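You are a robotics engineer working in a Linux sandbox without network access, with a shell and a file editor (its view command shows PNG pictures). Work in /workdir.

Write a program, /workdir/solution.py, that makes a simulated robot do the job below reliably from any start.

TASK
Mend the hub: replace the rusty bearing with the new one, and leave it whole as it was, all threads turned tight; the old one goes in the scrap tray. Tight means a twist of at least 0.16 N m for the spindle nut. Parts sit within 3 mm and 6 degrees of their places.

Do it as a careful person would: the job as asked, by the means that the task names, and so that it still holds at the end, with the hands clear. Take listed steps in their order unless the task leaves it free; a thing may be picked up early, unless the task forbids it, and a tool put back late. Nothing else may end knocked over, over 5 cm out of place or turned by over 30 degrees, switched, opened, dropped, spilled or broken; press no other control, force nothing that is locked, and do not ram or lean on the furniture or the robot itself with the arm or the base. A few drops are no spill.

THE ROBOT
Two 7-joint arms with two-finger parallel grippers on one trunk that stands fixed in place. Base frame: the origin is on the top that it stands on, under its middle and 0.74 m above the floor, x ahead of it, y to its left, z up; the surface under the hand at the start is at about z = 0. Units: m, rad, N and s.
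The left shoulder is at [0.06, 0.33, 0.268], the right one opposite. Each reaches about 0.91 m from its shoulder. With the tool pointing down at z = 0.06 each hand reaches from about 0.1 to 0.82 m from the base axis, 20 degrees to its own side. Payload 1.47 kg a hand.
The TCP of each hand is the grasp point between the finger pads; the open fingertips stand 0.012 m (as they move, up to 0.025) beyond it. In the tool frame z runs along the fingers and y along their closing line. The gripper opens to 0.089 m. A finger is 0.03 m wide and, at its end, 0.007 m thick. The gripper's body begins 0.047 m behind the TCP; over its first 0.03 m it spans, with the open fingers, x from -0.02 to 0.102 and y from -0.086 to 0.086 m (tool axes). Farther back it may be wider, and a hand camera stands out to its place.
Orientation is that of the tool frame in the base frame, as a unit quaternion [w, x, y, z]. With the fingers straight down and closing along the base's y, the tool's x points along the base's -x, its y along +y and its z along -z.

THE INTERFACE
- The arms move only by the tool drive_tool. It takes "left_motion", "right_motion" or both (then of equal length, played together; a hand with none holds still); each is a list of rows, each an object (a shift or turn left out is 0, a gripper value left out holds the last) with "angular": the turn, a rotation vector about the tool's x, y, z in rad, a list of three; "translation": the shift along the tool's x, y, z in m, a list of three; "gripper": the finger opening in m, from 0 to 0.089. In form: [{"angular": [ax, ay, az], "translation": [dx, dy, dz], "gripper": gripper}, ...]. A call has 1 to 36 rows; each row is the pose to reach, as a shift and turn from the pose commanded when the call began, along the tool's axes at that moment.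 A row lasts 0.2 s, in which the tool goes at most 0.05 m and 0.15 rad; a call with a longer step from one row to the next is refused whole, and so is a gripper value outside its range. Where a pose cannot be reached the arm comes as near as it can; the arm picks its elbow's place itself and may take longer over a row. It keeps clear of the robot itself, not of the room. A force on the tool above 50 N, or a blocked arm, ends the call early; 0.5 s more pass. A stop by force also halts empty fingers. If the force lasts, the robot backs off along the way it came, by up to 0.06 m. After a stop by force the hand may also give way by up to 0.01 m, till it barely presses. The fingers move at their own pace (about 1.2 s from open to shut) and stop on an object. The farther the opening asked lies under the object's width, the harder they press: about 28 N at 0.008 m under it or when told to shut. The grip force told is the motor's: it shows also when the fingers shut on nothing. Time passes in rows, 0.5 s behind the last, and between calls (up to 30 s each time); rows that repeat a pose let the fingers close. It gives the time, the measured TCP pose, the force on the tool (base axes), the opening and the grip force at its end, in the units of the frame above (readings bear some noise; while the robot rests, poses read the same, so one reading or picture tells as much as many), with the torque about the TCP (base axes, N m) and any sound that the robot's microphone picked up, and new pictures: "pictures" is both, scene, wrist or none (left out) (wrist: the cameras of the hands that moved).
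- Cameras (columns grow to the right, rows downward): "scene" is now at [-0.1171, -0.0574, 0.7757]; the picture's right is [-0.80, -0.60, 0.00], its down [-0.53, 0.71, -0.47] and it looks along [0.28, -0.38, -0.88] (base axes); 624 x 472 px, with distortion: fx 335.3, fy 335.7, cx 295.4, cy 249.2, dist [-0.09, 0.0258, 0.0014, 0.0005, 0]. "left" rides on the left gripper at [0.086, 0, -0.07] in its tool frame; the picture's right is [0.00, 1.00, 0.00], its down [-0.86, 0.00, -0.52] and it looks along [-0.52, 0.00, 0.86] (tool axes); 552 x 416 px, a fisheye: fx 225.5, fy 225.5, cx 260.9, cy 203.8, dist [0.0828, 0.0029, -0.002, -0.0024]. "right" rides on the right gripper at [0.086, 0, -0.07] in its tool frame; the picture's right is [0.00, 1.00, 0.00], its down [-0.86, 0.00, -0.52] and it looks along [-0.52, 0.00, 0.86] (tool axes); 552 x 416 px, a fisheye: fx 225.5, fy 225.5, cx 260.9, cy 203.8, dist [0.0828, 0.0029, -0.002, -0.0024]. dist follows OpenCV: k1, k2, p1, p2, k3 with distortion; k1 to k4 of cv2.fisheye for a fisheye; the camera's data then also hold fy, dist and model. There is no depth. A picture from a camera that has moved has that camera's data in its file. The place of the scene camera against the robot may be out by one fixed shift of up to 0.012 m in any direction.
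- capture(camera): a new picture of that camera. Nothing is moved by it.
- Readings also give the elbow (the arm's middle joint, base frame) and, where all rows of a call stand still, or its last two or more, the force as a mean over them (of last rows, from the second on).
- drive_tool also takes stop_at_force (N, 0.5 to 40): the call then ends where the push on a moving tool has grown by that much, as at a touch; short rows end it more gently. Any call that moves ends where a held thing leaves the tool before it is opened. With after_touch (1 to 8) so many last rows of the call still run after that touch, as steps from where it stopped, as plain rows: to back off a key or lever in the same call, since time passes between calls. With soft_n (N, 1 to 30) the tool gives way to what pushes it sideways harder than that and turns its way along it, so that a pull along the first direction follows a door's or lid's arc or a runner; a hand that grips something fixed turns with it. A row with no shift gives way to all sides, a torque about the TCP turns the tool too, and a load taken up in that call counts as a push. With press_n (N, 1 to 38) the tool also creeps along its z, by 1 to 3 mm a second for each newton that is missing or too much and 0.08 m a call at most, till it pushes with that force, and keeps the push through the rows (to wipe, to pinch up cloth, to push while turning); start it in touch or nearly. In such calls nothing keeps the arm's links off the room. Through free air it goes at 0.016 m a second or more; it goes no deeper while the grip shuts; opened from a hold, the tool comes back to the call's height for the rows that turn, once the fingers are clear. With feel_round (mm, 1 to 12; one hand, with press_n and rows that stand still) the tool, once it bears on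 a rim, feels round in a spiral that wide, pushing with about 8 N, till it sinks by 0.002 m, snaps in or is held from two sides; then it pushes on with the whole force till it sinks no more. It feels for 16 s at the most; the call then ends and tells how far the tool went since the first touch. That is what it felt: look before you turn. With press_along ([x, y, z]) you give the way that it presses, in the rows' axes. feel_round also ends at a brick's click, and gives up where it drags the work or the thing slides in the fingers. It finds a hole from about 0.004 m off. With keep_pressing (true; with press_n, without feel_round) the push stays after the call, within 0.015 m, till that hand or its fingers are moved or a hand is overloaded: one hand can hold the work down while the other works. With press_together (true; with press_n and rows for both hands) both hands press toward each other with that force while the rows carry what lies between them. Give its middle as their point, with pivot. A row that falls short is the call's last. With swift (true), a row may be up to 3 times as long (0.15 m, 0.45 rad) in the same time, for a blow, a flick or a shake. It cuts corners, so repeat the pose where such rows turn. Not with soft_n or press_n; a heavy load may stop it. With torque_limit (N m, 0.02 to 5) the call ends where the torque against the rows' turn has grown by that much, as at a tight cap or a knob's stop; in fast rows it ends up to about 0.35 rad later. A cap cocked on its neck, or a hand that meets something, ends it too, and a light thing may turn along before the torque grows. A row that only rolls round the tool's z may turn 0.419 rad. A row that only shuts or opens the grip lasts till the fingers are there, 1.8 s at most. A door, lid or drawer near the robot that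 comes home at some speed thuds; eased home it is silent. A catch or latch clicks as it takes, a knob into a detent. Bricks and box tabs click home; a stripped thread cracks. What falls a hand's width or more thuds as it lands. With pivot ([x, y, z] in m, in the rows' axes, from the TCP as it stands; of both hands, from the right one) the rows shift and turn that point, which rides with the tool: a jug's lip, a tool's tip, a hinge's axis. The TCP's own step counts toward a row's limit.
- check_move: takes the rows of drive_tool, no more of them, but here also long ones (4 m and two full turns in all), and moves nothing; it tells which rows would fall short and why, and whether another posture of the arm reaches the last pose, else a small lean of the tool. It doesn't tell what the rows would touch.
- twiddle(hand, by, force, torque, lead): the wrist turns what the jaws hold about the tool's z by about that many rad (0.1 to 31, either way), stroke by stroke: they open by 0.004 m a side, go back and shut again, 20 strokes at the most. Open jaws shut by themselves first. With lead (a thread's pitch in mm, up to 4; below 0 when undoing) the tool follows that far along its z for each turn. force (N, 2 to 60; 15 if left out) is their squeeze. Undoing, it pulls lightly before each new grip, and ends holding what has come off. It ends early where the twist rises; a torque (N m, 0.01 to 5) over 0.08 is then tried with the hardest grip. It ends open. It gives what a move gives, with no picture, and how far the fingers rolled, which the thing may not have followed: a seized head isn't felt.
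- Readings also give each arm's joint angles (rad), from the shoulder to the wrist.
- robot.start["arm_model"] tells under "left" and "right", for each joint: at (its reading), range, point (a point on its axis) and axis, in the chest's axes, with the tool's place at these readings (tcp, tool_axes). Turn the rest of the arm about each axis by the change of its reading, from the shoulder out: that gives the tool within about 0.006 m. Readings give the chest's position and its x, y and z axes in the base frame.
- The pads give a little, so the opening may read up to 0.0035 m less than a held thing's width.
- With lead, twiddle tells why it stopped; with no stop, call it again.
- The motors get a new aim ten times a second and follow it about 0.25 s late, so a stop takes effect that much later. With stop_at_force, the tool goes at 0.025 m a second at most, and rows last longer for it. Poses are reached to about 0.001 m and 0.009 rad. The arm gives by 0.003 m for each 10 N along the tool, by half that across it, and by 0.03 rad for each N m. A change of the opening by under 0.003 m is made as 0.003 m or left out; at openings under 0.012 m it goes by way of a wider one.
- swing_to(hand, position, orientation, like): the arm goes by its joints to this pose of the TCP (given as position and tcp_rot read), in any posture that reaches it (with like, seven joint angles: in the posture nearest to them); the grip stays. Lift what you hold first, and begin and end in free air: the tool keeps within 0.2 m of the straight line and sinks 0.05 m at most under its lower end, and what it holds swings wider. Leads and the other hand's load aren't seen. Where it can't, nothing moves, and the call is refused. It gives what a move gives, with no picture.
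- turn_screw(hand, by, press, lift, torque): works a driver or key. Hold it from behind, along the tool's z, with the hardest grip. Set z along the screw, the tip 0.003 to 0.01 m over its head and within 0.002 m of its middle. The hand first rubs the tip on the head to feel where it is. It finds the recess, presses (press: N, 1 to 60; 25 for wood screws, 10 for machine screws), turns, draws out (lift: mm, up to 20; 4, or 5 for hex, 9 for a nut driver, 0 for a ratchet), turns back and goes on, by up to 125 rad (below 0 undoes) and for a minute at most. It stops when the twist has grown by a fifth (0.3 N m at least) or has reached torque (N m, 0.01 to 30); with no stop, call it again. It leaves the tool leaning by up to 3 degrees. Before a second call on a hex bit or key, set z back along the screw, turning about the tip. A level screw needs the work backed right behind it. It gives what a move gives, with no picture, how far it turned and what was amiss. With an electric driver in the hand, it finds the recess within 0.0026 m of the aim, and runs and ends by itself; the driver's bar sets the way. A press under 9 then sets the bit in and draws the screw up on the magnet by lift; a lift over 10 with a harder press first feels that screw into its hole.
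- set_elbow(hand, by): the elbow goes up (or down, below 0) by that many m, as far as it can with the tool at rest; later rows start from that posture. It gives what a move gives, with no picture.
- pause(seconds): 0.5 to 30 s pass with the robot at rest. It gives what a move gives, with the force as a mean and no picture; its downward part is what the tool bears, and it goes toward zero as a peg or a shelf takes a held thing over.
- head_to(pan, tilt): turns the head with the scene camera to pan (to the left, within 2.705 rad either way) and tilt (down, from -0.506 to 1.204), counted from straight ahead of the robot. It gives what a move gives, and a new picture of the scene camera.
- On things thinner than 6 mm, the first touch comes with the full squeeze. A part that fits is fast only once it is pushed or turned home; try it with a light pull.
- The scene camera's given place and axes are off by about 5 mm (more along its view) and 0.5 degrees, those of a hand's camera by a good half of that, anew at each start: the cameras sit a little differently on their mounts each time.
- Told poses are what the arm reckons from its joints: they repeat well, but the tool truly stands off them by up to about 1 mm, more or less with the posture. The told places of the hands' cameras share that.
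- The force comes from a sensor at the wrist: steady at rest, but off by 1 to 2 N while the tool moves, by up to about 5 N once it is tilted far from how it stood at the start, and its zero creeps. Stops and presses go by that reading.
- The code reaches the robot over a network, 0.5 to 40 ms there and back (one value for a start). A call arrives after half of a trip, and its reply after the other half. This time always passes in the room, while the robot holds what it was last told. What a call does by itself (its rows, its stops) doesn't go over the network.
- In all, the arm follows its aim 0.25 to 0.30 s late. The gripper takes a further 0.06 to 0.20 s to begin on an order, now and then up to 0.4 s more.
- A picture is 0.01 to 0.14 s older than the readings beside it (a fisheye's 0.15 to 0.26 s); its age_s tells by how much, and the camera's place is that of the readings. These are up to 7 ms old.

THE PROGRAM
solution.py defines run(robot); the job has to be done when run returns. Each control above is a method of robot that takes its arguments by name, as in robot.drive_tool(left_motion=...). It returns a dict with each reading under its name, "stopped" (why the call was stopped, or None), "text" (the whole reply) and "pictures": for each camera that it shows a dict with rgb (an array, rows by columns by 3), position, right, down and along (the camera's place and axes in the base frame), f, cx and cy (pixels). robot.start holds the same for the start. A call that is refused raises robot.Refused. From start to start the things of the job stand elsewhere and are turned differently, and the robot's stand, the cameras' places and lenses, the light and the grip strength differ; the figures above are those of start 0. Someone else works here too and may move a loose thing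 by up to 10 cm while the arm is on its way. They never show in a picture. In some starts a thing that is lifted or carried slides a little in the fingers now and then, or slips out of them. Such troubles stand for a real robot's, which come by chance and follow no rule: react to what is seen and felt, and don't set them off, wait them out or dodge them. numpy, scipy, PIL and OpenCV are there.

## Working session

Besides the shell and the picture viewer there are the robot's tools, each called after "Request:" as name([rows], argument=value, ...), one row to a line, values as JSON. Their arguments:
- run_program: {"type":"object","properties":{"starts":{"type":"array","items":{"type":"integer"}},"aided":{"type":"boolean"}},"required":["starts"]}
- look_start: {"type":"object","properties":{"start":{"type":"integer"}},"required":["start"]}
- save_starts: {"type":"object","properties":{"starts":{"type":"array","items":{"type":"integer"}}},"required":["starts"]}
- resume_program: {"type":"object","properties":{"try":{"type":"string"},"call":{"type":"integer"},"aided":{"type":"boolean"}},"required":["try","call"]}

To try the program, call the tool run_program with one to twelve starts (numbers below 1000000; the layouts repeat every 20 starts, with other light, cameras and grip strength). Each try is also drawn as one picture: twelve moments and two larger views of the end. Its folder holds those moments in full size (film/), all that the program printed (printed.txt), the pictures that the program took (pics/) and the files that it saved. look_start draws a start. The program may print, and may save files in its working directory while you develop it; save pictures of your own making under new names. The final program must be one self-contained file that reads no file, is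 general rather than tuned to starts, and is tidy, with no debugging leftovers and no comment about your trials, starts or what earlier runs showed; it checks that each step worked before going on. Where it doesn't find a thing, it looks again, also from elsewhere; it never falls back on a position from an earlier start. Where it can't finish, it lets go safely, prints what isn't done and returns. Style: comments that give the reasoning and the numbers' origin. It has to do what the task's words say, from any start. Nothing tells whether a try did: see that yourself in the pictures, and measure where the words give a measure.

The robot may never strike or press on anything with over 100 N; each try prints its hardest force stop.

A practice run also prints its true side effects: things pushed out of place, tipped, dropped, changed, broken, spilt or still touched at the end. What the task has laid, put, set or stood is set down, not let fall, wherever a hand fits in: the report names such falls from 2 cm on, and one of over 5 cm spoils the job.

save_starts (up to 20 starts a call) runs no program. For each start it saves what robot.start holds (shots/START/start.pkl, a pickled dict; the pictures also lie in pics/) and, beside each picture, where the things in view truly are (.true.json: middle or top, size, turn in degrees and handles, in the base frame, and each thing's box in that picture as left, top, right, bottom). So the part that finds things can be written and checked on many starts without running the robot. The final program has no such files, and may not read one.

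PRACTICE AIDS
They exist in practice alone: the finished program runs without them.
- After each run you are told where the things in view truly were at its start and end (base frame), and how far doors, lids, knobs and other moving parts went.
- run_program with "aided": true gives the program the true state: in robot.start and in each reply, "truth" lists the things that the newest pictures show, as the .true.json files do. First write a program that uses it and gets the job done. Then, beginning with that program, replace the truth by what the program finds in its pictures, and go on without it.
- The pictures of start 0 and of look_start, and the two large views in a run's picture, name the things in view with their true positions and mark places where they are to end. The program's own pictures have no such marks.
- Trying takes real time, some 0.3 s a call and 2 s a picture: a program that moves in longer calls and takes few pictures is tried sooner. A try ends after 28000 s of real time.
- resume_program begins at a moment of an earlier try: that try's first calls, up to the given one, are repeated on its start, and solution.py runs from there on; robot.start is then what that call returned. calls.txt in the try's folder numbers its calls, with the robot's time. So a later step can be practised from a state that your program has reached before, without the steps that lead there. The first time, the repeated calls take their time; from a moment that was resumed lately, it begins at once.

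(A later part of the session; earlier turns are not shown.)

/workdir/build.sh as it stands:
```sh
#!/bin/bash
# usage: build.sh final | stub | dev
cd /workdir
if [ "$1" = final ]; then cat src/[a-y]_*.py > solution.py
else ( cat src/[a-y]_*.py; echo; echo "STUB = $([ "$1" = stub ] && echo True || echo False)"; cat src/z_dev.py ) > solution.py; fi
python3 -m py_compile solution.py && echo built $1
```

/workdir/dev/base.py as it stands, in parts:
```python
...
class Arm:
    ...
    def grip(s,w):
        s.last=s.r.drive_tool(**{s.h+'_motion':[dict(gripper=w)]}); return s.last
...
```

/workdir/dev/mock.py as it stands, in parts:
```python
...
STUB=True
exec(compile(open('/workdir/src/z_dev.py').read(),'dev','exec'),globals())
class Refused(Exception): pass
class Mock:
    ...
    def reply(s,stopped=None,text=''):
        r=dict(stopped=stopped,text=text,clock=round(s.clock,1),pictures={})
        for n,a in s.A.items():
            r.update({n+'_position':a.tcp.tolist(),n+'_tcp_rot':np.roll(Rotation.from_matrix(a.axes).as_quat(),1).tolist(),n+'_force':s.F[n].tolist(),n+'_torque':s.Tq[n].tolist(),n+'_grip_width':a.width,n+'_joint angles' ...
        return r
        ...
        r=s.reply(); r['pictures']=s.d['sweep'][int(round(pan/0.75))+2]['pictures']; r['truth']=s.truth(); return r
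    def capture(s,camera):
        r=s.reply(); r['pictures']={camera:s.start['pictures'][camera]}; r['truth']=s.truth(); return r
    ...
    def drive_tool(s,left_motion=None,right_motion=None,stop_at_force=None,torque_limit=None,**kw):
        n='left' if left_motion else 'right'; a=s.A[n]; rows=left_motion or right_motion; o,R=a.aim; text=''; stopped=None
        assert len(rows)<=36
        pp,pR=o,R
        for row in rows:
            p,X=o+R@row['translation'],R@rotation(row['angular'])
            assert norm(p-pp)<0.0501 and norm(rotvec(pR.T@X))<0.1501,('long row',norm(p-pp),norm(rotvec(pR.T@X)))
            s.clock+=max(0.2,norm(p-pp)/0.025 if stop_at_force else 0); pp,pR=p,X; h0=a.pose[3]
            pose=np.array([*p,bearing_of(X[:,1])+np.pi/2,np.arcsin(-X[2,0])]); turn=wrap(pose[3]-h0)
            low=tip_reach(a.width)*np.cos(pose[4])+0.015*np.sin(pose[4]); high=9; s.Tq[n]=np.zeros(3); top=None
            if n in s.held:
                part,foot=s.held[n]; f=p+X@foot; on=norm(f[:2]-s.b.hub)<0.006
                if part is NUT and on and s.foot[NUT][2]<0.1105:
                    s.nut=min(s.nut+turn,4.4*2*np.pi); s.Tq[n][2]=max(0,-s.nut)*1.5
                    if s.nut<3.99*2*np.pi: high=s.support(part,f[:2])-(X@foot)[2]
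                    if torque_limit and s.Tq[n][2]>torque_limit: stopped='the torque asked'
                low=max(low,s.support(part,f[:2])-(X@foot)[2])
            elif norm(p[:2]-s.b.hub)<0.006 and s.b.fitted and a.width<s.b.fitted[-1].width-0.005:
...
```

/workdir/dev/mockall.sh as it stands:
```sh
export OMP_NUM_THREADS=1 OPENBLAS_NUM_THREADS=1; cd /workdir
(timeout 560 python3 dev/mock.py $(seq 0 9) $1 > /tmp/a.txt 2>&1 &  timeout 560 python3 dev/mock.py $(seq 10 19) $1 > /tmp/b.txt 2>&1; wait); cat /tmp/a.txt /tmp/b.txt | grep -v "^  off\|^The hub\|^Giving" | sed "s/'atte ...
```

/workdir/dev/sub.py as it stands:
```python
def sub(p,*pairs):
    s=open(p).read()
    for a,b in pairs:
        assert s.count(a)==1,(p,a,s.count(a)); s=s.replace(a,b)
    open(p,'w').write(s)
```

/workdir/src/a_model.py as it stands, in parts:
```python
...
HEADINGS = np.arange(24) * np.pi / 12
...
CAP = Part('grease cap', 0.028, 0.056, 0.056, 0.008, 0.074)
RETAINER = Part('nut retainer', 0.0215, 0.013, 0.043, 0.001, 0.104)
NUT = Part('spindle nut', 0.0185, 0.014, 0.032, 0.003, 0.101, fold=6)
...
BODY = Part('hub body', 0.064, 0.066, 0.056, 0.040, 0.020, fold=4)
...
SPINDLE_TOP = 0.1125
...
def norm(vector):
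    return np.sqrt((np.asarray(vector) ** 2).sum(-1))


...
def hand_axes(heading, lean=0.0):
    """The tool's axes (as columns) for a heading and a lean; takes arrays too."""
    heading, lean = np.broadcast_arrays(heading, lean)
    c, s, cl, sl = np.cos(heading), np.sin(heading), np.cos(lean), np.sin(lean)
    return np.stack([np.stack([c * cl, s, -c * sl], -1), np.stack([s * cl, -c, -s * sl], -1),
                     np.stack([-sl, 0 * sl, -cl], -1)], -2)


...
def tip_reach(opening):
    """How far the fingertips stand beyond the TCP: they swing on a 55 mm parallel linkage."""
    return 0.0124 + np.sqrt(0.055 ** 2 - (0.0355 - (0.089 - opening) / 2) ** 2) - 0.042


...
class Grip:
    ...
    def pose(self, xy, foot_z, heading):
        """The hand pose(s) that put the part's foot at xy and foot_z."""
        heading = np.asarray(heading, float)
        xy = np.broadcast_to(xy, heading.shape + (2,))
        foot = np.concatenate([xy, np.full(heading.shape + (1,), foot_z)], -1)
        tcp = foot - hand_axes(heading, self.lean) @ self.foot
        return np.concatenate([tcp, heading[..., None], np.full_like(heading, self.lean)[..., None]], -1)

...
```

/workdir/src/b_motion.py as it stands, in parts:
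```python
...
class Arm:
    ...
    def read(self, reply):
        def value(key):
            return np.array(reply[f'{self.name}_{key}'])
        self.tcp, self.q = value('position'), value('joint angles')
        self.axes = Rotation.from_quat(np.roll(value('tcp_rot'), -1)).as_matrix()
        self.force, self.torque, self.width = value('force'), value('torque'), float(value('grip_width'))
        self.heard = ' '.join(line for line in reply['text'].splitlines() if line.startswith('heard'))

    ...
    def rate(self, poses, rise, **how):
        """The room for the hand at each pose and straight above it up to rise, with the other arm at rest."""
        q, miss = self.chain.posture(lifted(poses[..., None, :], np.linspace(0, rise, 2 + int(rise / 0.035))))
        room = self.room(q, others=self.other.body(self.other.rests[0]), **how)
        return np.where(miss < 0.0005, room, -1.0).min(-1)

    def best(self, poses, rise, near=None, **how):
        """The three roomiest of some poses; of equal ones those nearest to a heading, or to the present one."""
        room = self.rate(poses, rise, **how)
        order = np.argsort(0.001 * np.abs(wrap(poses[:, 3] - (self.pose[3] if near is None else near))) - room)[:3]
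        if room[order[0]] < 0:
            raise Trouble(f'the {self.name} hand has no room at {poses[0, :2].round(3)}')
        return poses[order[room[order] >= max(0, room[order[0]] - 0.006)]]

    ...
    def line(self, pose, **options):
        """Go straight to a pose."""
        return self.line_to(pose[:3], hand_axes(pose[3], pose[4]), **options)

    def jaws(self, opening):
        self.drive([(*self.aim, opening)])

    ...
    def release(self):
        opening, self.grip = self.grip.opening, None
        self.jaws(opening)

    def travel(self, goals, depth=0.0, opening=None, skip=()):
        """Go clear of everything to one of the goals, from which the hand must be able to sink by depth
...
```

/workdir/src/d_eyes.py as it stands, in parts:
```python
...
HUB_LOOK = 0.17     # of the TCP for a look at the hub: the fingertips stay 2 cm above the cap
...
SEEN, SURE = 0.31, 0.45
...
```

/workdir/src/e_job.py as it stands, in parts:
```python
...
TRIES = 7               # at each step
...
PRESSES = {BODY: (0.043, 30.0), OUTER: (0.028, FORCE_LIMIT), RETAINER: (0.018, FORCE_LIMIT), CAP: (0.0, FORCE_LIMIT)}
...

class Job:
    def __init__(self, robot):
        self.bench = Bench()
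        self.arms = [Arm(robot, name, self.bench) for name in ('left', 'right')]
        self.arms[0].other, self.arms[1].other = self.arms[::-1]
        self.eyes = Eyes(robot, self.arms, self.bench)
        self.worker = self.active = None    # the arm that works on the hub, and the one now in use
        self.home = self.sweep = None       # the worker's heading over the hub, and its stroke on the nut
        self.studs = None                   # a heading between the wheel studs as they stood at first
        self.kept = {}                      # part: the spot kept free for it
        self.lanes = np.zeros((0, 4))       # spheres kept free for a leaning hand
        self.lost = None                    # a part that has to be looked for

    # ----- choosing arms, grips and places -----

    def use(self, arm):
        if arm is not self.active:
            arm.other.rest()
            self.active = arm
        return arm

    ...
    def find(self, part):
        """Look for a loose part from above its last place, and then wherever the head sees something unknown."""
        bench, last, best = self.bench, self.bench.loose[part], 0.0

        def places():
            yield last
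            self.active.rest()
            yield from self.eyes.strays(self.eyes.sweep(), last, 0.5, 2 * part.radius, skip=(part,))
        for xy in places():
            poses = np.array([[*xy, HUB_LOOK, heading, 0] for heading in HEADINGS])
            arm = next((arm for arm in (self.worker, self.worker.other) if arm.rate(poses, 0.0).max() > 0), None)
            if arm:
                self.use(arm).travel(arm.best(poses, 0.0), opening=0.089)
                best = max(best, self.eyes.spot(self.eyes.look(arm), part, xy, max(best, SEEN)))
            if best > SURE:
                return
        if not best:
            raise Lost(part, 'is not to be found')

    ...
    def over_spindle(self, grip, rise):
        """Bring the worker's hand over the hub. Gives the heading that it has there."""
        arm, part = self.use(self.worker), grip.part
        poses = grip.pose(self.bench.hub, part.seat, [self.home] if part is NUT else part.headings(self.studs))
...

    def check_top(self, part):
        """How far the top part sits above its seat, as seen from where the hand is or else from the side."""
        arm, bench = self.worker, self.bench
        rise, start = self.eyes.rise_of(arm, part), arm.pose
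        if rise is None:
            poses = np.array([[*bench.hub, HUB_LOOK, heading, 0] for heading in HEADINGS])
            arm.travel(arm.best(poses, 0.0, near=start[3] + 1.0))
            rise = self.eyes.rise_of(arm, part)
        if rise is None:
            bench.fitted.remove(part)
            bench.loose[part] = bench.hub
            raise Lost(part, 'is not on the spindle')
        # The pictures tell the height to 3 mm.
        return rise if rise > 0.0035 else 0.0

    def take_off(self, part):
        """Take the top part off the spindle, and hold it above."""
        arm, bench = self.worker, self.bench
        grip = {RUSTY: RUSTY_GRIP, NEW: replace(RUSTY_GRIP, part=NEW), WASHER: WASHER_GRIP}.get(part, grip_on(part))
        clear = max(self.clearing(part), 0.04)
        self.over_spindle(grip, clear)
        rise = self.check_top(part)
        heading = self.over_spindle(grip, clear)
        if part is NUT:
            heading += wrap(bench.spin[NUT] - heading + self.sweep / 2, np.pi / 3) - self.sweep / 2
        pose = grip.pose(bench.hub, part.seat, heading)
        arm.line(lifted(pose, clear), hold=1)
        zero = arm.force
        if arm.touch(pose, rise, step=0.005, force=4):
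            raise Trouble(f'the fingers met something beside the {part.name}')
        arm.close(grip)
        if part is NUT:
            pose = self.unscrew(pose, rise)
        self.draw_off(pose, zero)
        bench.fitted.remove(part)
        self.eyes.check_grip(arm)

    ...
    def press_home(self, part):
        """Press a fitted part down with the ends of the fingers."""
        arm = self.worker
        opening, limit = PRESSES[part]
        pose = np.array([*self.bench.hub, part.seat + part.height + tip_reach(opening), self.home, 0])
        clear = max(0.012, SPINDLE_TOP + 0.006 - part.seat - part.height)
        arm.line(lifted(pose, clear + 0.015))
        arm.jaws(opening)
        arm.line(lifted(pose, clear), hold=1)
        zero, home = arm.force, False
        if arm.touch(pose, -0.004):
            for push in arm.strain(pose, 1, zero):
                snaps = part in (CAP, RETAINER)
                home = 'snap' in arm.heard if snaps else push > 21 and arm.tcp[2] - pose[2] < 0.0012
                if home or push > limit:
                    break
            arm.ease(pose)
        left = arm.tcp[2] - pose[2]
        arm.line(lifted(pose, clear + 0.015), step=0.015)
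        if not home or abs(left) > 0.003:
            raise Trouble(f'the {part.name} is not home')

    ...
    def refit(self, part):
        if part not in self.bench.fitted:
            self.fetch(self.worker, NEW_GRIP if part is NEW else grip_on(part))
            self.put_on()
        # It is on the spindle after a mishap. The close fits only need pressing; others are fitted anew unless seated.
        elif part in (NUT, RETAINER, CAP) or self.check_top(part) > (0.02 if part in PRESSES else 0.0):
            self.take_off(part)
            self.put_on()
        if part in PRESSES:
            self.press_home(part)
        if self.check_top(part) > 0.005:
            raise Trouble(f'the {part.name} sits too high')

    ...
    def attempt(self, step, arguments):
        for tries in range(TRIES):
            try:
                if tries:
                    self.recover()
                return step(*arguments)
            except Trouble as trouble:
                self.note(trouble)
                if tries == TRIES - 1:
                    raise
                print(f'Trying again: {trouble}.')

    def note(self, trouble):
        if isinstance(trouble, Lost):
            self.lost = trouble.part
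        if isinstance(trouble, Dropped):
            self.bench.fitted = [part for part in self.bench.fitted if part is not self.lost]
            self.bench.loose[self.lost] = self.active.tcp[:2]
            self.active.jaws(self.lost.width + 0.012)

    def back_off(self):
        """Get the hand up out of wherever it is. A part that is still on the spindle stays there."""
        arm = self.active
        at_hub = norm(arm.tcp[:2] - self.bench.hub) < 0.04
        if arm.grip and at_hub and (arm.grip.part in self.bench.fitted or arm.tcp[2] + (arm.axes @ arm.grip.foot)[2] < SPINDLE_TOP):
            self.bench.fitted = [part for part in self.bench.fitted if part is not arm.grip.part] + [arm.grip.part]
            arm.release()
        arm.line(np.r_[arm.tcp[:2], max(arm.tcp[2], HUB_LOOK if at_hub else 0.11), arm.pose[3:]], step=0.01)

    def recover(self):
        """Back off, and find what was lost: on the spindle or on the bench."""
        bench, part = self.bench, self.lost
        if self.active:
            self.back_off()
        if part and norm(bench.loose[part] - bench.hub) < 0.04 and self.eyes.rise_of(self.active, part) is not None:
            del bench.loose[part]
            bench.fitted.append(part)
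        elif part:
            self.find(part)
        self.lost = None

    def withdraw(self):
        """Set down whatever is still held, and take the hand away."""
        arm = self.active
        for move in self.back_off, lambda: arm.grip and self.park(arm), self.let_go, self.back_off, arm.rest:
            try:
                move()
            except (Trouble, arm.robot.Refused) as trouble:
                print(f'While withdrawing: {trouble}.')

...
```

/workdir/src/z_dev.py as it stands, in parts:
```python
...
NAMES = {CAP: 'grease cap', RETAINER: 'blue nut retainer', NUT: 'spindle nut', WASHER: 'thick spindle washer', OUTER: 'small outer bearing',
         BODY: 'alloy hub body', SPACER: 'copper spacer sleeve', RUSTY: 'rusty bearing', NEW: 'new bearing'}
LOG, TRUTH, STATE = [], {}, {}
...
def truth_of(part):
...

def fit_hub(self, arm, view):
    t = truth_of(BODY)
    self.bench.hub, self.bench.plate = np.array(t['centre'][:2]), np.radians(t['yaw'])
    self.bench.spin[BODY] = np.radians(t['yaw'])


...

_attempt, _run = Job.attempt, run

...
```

```bash
cd /workdir; cat > /tmp/e.py <<'E'
exec(open('/workdir/dev/sub.py').read())
s=open('src/e_job.py').read()
def swap(start,end,new):
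    global s
    a=s.index(start); b=s.index(end,a) if end else len(s); s=s[:a]+new+s[b:]
swap('    def check_top(','    def take_off','''    def check_top(self, part):
        """How far the top part sits above its seat, or None if it is not there. What seems amiss is looked at
        from a second side. The pictures tell the height to 3 mm."""
        arm, rises = self.use(self.worker), []
        for turn in 0.0, 1.0, -1.0:
            if turn or not self.at_hub(arm):
                arm.travel(arm.best(overhead(self.bench.hub), 0.0, near=self.home + turn), opening=0.089)
            rise = self.eyes.rise_of(arm, part)
            if rise is not None and rise < 0.0035:
                return 0.0
            rises += [rise] * (rise is not None)
            if len(rises) > 1:
                break
        return min(rises, default=None)

    def at_hub(self, arm):
        return norm(arm.tcp[:2] - self.bench.hub) < 0.04

''')
swap('    def back_off','    def withdraw','''    def back_off(self):
        """Get the hand up out of wherever it is. A part that is still on the spindle stays there."""
        arm, bench = self.active, self.bench
        if arm.grip is None and self.lost and arm.width < self.lost.width:
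            arm.jaws(self.lost.width + 0.012)
        if arm.grip and self.at_hub(arm) and arm.tcp[2] + (arm.axes @ arm.grip.foot)[2] < SPINDLE_TOP:
            bench.fitted = [part for part in bench.fitted if part is not arm.grip.part] + [arm.grip.part]
            arm.release()
        elif arm.grip and arm.grip.part in bench.fitted:
            bench.fitted.remove(arm.grip.part)
        arm.line(np.r_[arm.tcp[:2], max(arm.tcp[2], HUB_LOOK if self.at_hub(arm) else 0.11), arm.pose[3:]], step=0.01)

    def recover(self):
        """Back off, and find what was lost: on the spindle or on the bench."""
        bench, part = self.bench, self.lost
        if self.active:
            self.back_off()
        if part and norm(bench.loose[part] - bench.hub) < 0.04 and self.check_top(part) is not None:
            del bench.loose[part]
            bench.fitted.append(part)
        elif part:
            self.find(part)
        self.lost = None

''')
open('src/e_job.py','w').write(s)
sub('src/e_job.py',
("""        rise = self.check_top(part)
        heading = self.over_spindle(grip, clear)
""","""        # Before any mishap it is known to be seated. Every third try goes by that too, in case the pictures mislead.
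        rise = (self.check_top(part) or 0.0) * bool(self.tries % 3)
        heading = self.over_spindle(grip, clear)
"""),
("""        elif part in (NUT, RETAINER, CAP) or self.check_top(part) > (0.02 if part in PRESSES else 0.0):""",
"""        elif part in (NUT, RETAINER, CAP) or (self.check_top(part) or 0.0) > (0.02 if part in PRESSES else 0.0):"""),
("""            self.press_home(part)
        if self.check_top(part) > 0.005:
""","""            self.press_home(part)
        elif (self.check_top(part) or 0.0) > 0.005:
"""),
("""        for tries in range(TRIES):
            try:
                if tries:
""","""        for self.tries in range(TRIES):
            try:
                if self.tries:
"""),("if tries == TRIES - 1","if self.tries == TRIES - 1"),
("""            self.active.jaws(self.lost.width + 0.012)
""",""),
("        self.lost = None                    # a part that has to be looked for\n","        self.lost = None                    # a part that has to be looked for\n        self.tries = 0                      # that have failed at the present step\n"),
("""            poses = np.array([[*xy, HUB_LOOK, heading, 0] for heading in HEADINGS])
            arm = next((arm for arm in (self.worker, self.worker.other) if arm.rate(poses, 0.0).max() > 0), None)
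            if arm:
                self.use(arm).travel(arm.best(poses, 0.0), opening=0.089)
""","""            arm = next((arm for arm in (self.worker, self.worker.other) if arm.rate(overhead(xy), 0.0).max() > 0), None)
            if arm:
                self.use(arm).travel(arm.best(overhead(xy), 0.0), opening=0.089)
"""),
("""

class Job:
""","""

def overhead(xy):
    \"\"\"Poses for a look from above.\"\"\"
    return np.array([[*xy, HUB_LOOK, heading, 0] for heading in HEADINGS])


class Job:
"""),
("""                snaps = part in (CAP, RETAINER)
                home = 'snap' in arm.heard if snaps else push > 21 and arm.tcp[2] - pose[2] < 0.0012
                if home or push > limit:
""","""                # A snap fit that takes the whole force in silence, and is down, was home already.
                home = 'snap' in arm.heard or push > (limit if part in (CAP, RETAINER) else 21) and arm.tcp[2] - pose[2] < 0.0012
                if home or push > limit:
"""))
s=open('src/z_dev.py').read()
swap('def fit_hub','_attempt, _run','''def mm(v):
    return (np.asarray(v) * 1000).round(1).tolist()


def fresh(name):
    t = TRUTH.get(NAMES.get(name, name))
    return t if t and t['at'] == len(LOG) else None


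def watch(name):
    def deco(report):
        original = getattr(Eyes, name)

        def wrapped(self, *a, **k):
            before = getattr(a[0], 'grip', None)
            result = original(self, *a, **k)
            report(self, result, before, *a)
            return result
        setattr(Eyes, name, wrapped)
    return deco


if STUB:
    def locate_hub(self, arm, heading):
        self.study(arm, None, self.bench.hub, HUB_LOOK, heading)
        t = truth_of(BODY)
        self.bench.hub, self.bench.plate = np.array(t['centre'][:2]), np.radians(t['yaw'])
        self.bench.spin[BODY] = np.radians(t['yaw'])

    def look(self, arm):
        self.robot.capture(camera=arm.name)

    def study(self, arm, shape, xy, height, heading):
        self.sightings[arm.name] = []
        for turn in 1.5, -1.5, 0.0:
            poses = np.array([[*xy, height, heading + turn * share, 0] for share in (1, 0.75, 0.5, 0.25)])
            roomy = arm.rate(poses, 0.0) > 0.002
            if roomy.any():
                arm.travel(poses[[roomy.argmax()]], opening=0.089)
                self.look(arm)
        return xy, None

    def spot(self, view, part, xy, least=0):
        t = truth_of(part)
        self.bench.loose[part] = np.array(t['centre'][:2])
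        self.bench.spin[part] = np.radians(t['yaw'] + 30 * (part is NUT))
        self.bench.tipped.pop(part, None)
        if t['tilt']:
            self.bench.tipped[part] = round(np.radians(t['tilt']), 2)
        return 0.6

    def spot_tray(self, view):
        t = TRUTH['scrap tray']
        self.bench.tray = np.r_[t['centre'][:2], np.radians(t['yaw'])]
        return True

    def rise_of(self, arm, part):
        self.look(arm)
        t = truth_of(part)
        self.bench.spin[part] = np.radians(t['yaw'] + 30 * (part is NUT))
        return t['centre'][2] - part.height / 2 - part.seat if norm(t['centre'][:2] - self.bench.hub) < 0.01 else None

    def check_grip(self, arm):
        self.look(arm)

    def review(self, *a, **k):
        pass
    for f in (locate_hub, look, study, spot, spot_tray, rise_of, check_grip, review):
        setattr(Eyes, f.__name__, f)
else:
    @watch('locate_hub')
    def _(self, result, before, arm, heading):
        if t := fresh(BODY):
            print('hub', arm.name, mm(self.bench.hub - t['centre'][:2]))

    @watch('spot')
    def _(self, result, before, view, part, *a):
        t = fresh(part)
        if result < SURE or part in self.bench.tipped or t and (norm(self.bench.loose[part] - t['centre'][:2]) > 0.002 or t['tilt'] > 2):
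            print(' ', len(LOG), 'spot', part.name, round(result, 2), self.bench.tipped.get(part, ''), t and (mm(self.bench.loose[part] - t['centre'][:2]), t['tilt']))

    @watch('rise_of')
    def _(self, result, before, arm, part):
        t = fresh(part)
        true = t and t['centre'][2] - part.height / 2 - part.seat
        if result is None or result > 0.0035 or t and (abs(true) > 0.002 or t['tilt'] > 2):
            print(' ', len(LOG), 'rise', part.name, result and mm(result), t and (mm(true), t['tilt']))

    @watch('check_grip')
    def _(self, result, before, arm):
        part, t = arm.grip.part, fresh(arm.grip.part)
        off = t and (np.array(t['centre']) - [0, 0, part.height / 2] - arm.tcp - arm.axes @ arm.grip.foot) @ hand_axes(arm.pose[3])
        if before != arm.grip or t and (norm(off) > 0.002 or t['tilt'] > 3):
            print(' ', len(LOG), 'grip', part.name, 'by', mm(np.subtract(arm.grip.foot, before.foot)), round(np.degrees(arm.grip.lean - before.lean)), 'left', t and (mm(off), t['tilt']))

''')
open('src/z_dev.py','w').write(s)
sub('dev/mock.py',("    def capture(s,camera):","    def pause(s,seconds): s.clock+=seconds; return s.reply()\n    def capture(s,camera):"),
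("low=tip_reach(a.width)*np.cos(pose[4])+0.015*np.sin(pose[4])","low=tip_reach(a.width)*np.cos(pose[4])+0.015*abs(np.sin(pose[4]))"))
E
python3 /tmp/e.py; ./build.sh dev; bash dev/mockall.sh
```

```text
built dev

0 calls 391 clock 719.9 cpu 15 step refit grease cap   worker left worst 0.0000 scrap [scrap, set_down, release, jaws, drive] drive [  0. 108.  49.  22.] [ 0.26 -0.42  0.03  0.96  0.62] swings 4 picks 8 15s 
1 While withdrawing: the right arm finds no clear way. calls 473 clock 813.7 cpu 40 step refit grease cap   worker right worst -0.0005 scrap [scrap, set_down, release, jaws, drive] drive [-0. 77. 88. 34.] [ 0.22 -0.11  0.03  1.31  0.62] swings 6 picks 8 25s 
2 calls 391 clock 721.6 cpu 55 step refit grease cap   worker left worst -0.0005 scrap [scrap, set_down, release, jaws, drive] drive [ -0. 109.  63.  19.] [ 0.29 -0.44  0.03  1.22  0.62] swings 6 picks 8 15s 
3 calls 390 clock 736.2 cpu 72 step refit grease cap   worker left worst -0.0021 scrap [scrap, set_down, release, jaws, drive] drive [-2. 85. 58. 25.] [ 0.33 -0.41  0.03  1.75  0.62] swings 5 picks 8 17s 
4 calls 473 clock 799.0 cpu 88 step refit grease cap   worker right worst 0.0000 scrap [scrap, set_down, release, jaws, drive] drive [ 0. 39. 69. 20.] [ 0.14 -0.12  0.03  0.52  0.62] swings 5 picks 8 16s 
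5 calls 396 clock 732.1 cpu 104 step refit grease cap   worker right worst 0.0006 scrap [scrap, set_down, release, jaws, drive] drive [  1. 171.  52.  13.] [ 0.29 -0.19  0.03 -0.96  0.62] swings 9 picks 8 16s 
6 calls 396 clock 742.0 cpu 124 step refit grease cap   worker left worst -0.0105 scrap [scrap, set_down, touch, line, line_to, drive] drive [-10.  55.  15.  -9.] [ 0.34 -0.44  0.03  2.62  0.62] swings 13 picks 8 20s 
7 calls 388 clock 725.4 cpu 138 step refit grease cap   worker left worst -0.0005 scrap [scrap, set_down, release, jaws, drive] drive [ -0. 170.  90.  34.] [ 0.27  0.14  0.03 -0.26  0.62] swings 5 picks 8 15s 
8 calls 413 clock 806.4 cpu 166 step refit grease cap   worker left worst -0.0031 scrap [scrap, line, line_to, drive] drive [66. 71. 15. -3.] [ 0.27 -0.37  0.12  3.05  0.16] swings 10 picks 9 28s 
9 calls 432 clock 828.1 cpu 189 step refit grease cap   worker left worst -0.0037 strip washer [strip, park, travel, swing] swing [ -4. 163.  76.  24.] [ 0.32  0.05  0.09 -1.5  -0.  ] swings 28 picks 9 23s 
10 calls 395 clock 749.0 cpu 25 step refit grease cap   worker left worst -0.0016 scrap [scrap, set_down, release, jaws, drive] drive [-2. 91. 50. 43.] [ 0.28 -0.39  0.03  1.31  0.62] swings 8 picks 8 25s 
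11 calls 483 clock 829.7 cpu 42 step refit grease cap   worker right worst -0.0003 refit nut retainer [refit, put_on, over_spindle, travel, swing] swing [ -0. 100.  15.  31.] [ 0.23  0.33  0.11  1.06 -0.  ] swings 17 picks 8 17s 
12 calls 430 clock 821.2 cpu 67 step refit grease cap   worker left worst -0.0021 scrap [scrap, travel, swing] swing [ -2. 170.  83.  29.] [ 0.42 -0.17  0.14  0.4   0.  ] swings 27 picks 9 26s 
13 calls 510 clock 900.8 cpu 90 step refit grease cap   worker right worst 0.0002 refit new bearing [refit, fetch, pick, line, line_to, drive] drive [71.  2. 21.  0.] [ 0.09 -0.03  0.08 -0.79  0.35] swings 20 picks 9 23s 
14 calls 395 clock 749.8 cpu 111 step refit grease cap   worker left worst -0.0055 scrap [scrap, set_down, release, jaws, drive] drive [-6. 94. 52. 30.] [ 0.42 -0.37  0.03  2.71  0.62] swings 12 picks 8 21s 
15 calls 427 clock 814.6 cpu 135 step refit grease cap   worker left worst -0.0055 strip spindle nut [strip, park, set_down, touch, line, line_to, drive] drive [ -6. 148. 115.  40.] [ 0.35 -0.15  0.03  1.31  0.  ] swings 21 picks 9 24s 
16 calls 435 clock 820.2 cpu 163 step refit grease cap   worker left worst -0.0011 strip washer [strip, park, travel, drive] drive [ 14. 146. 130.  -1.] [ 0.54 -0.2   0.14 -0.52 -0.  ] swings 28 picks 9 28s 
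17 calls 394 clock 731.6 cpu 179 step refit grease cap   worker right worst -0.0005 scrap [scrap, set_down, release, jaws, drive] drive [ -0. 165.  52.  12.] [ 0.21 -0.19  0.03 -0.09  0.62] swings 9 picks 8 16s 
18 calls 437 clock 849.0 cpu 208 step refit grease cap   worker left worst -0.0011 scrap [scrap, fetch, pick, use, rest, swing] swing [ -1. 156. 133.  15.] [ 0.53 -0.21  0.3   3.82  0.47] swings 30 picks 9 29s 
19 calls 395 clock 752.9 cpu 231 step refit grease cap   worker left worst -0.0018 scrap [scrap, set_down, release, jaws, drive] drive [ -2. 147.  96.  42.] [ 0.48 -0.31  0.03  2.71  0.62] swings 6 picks 8 23s 
```

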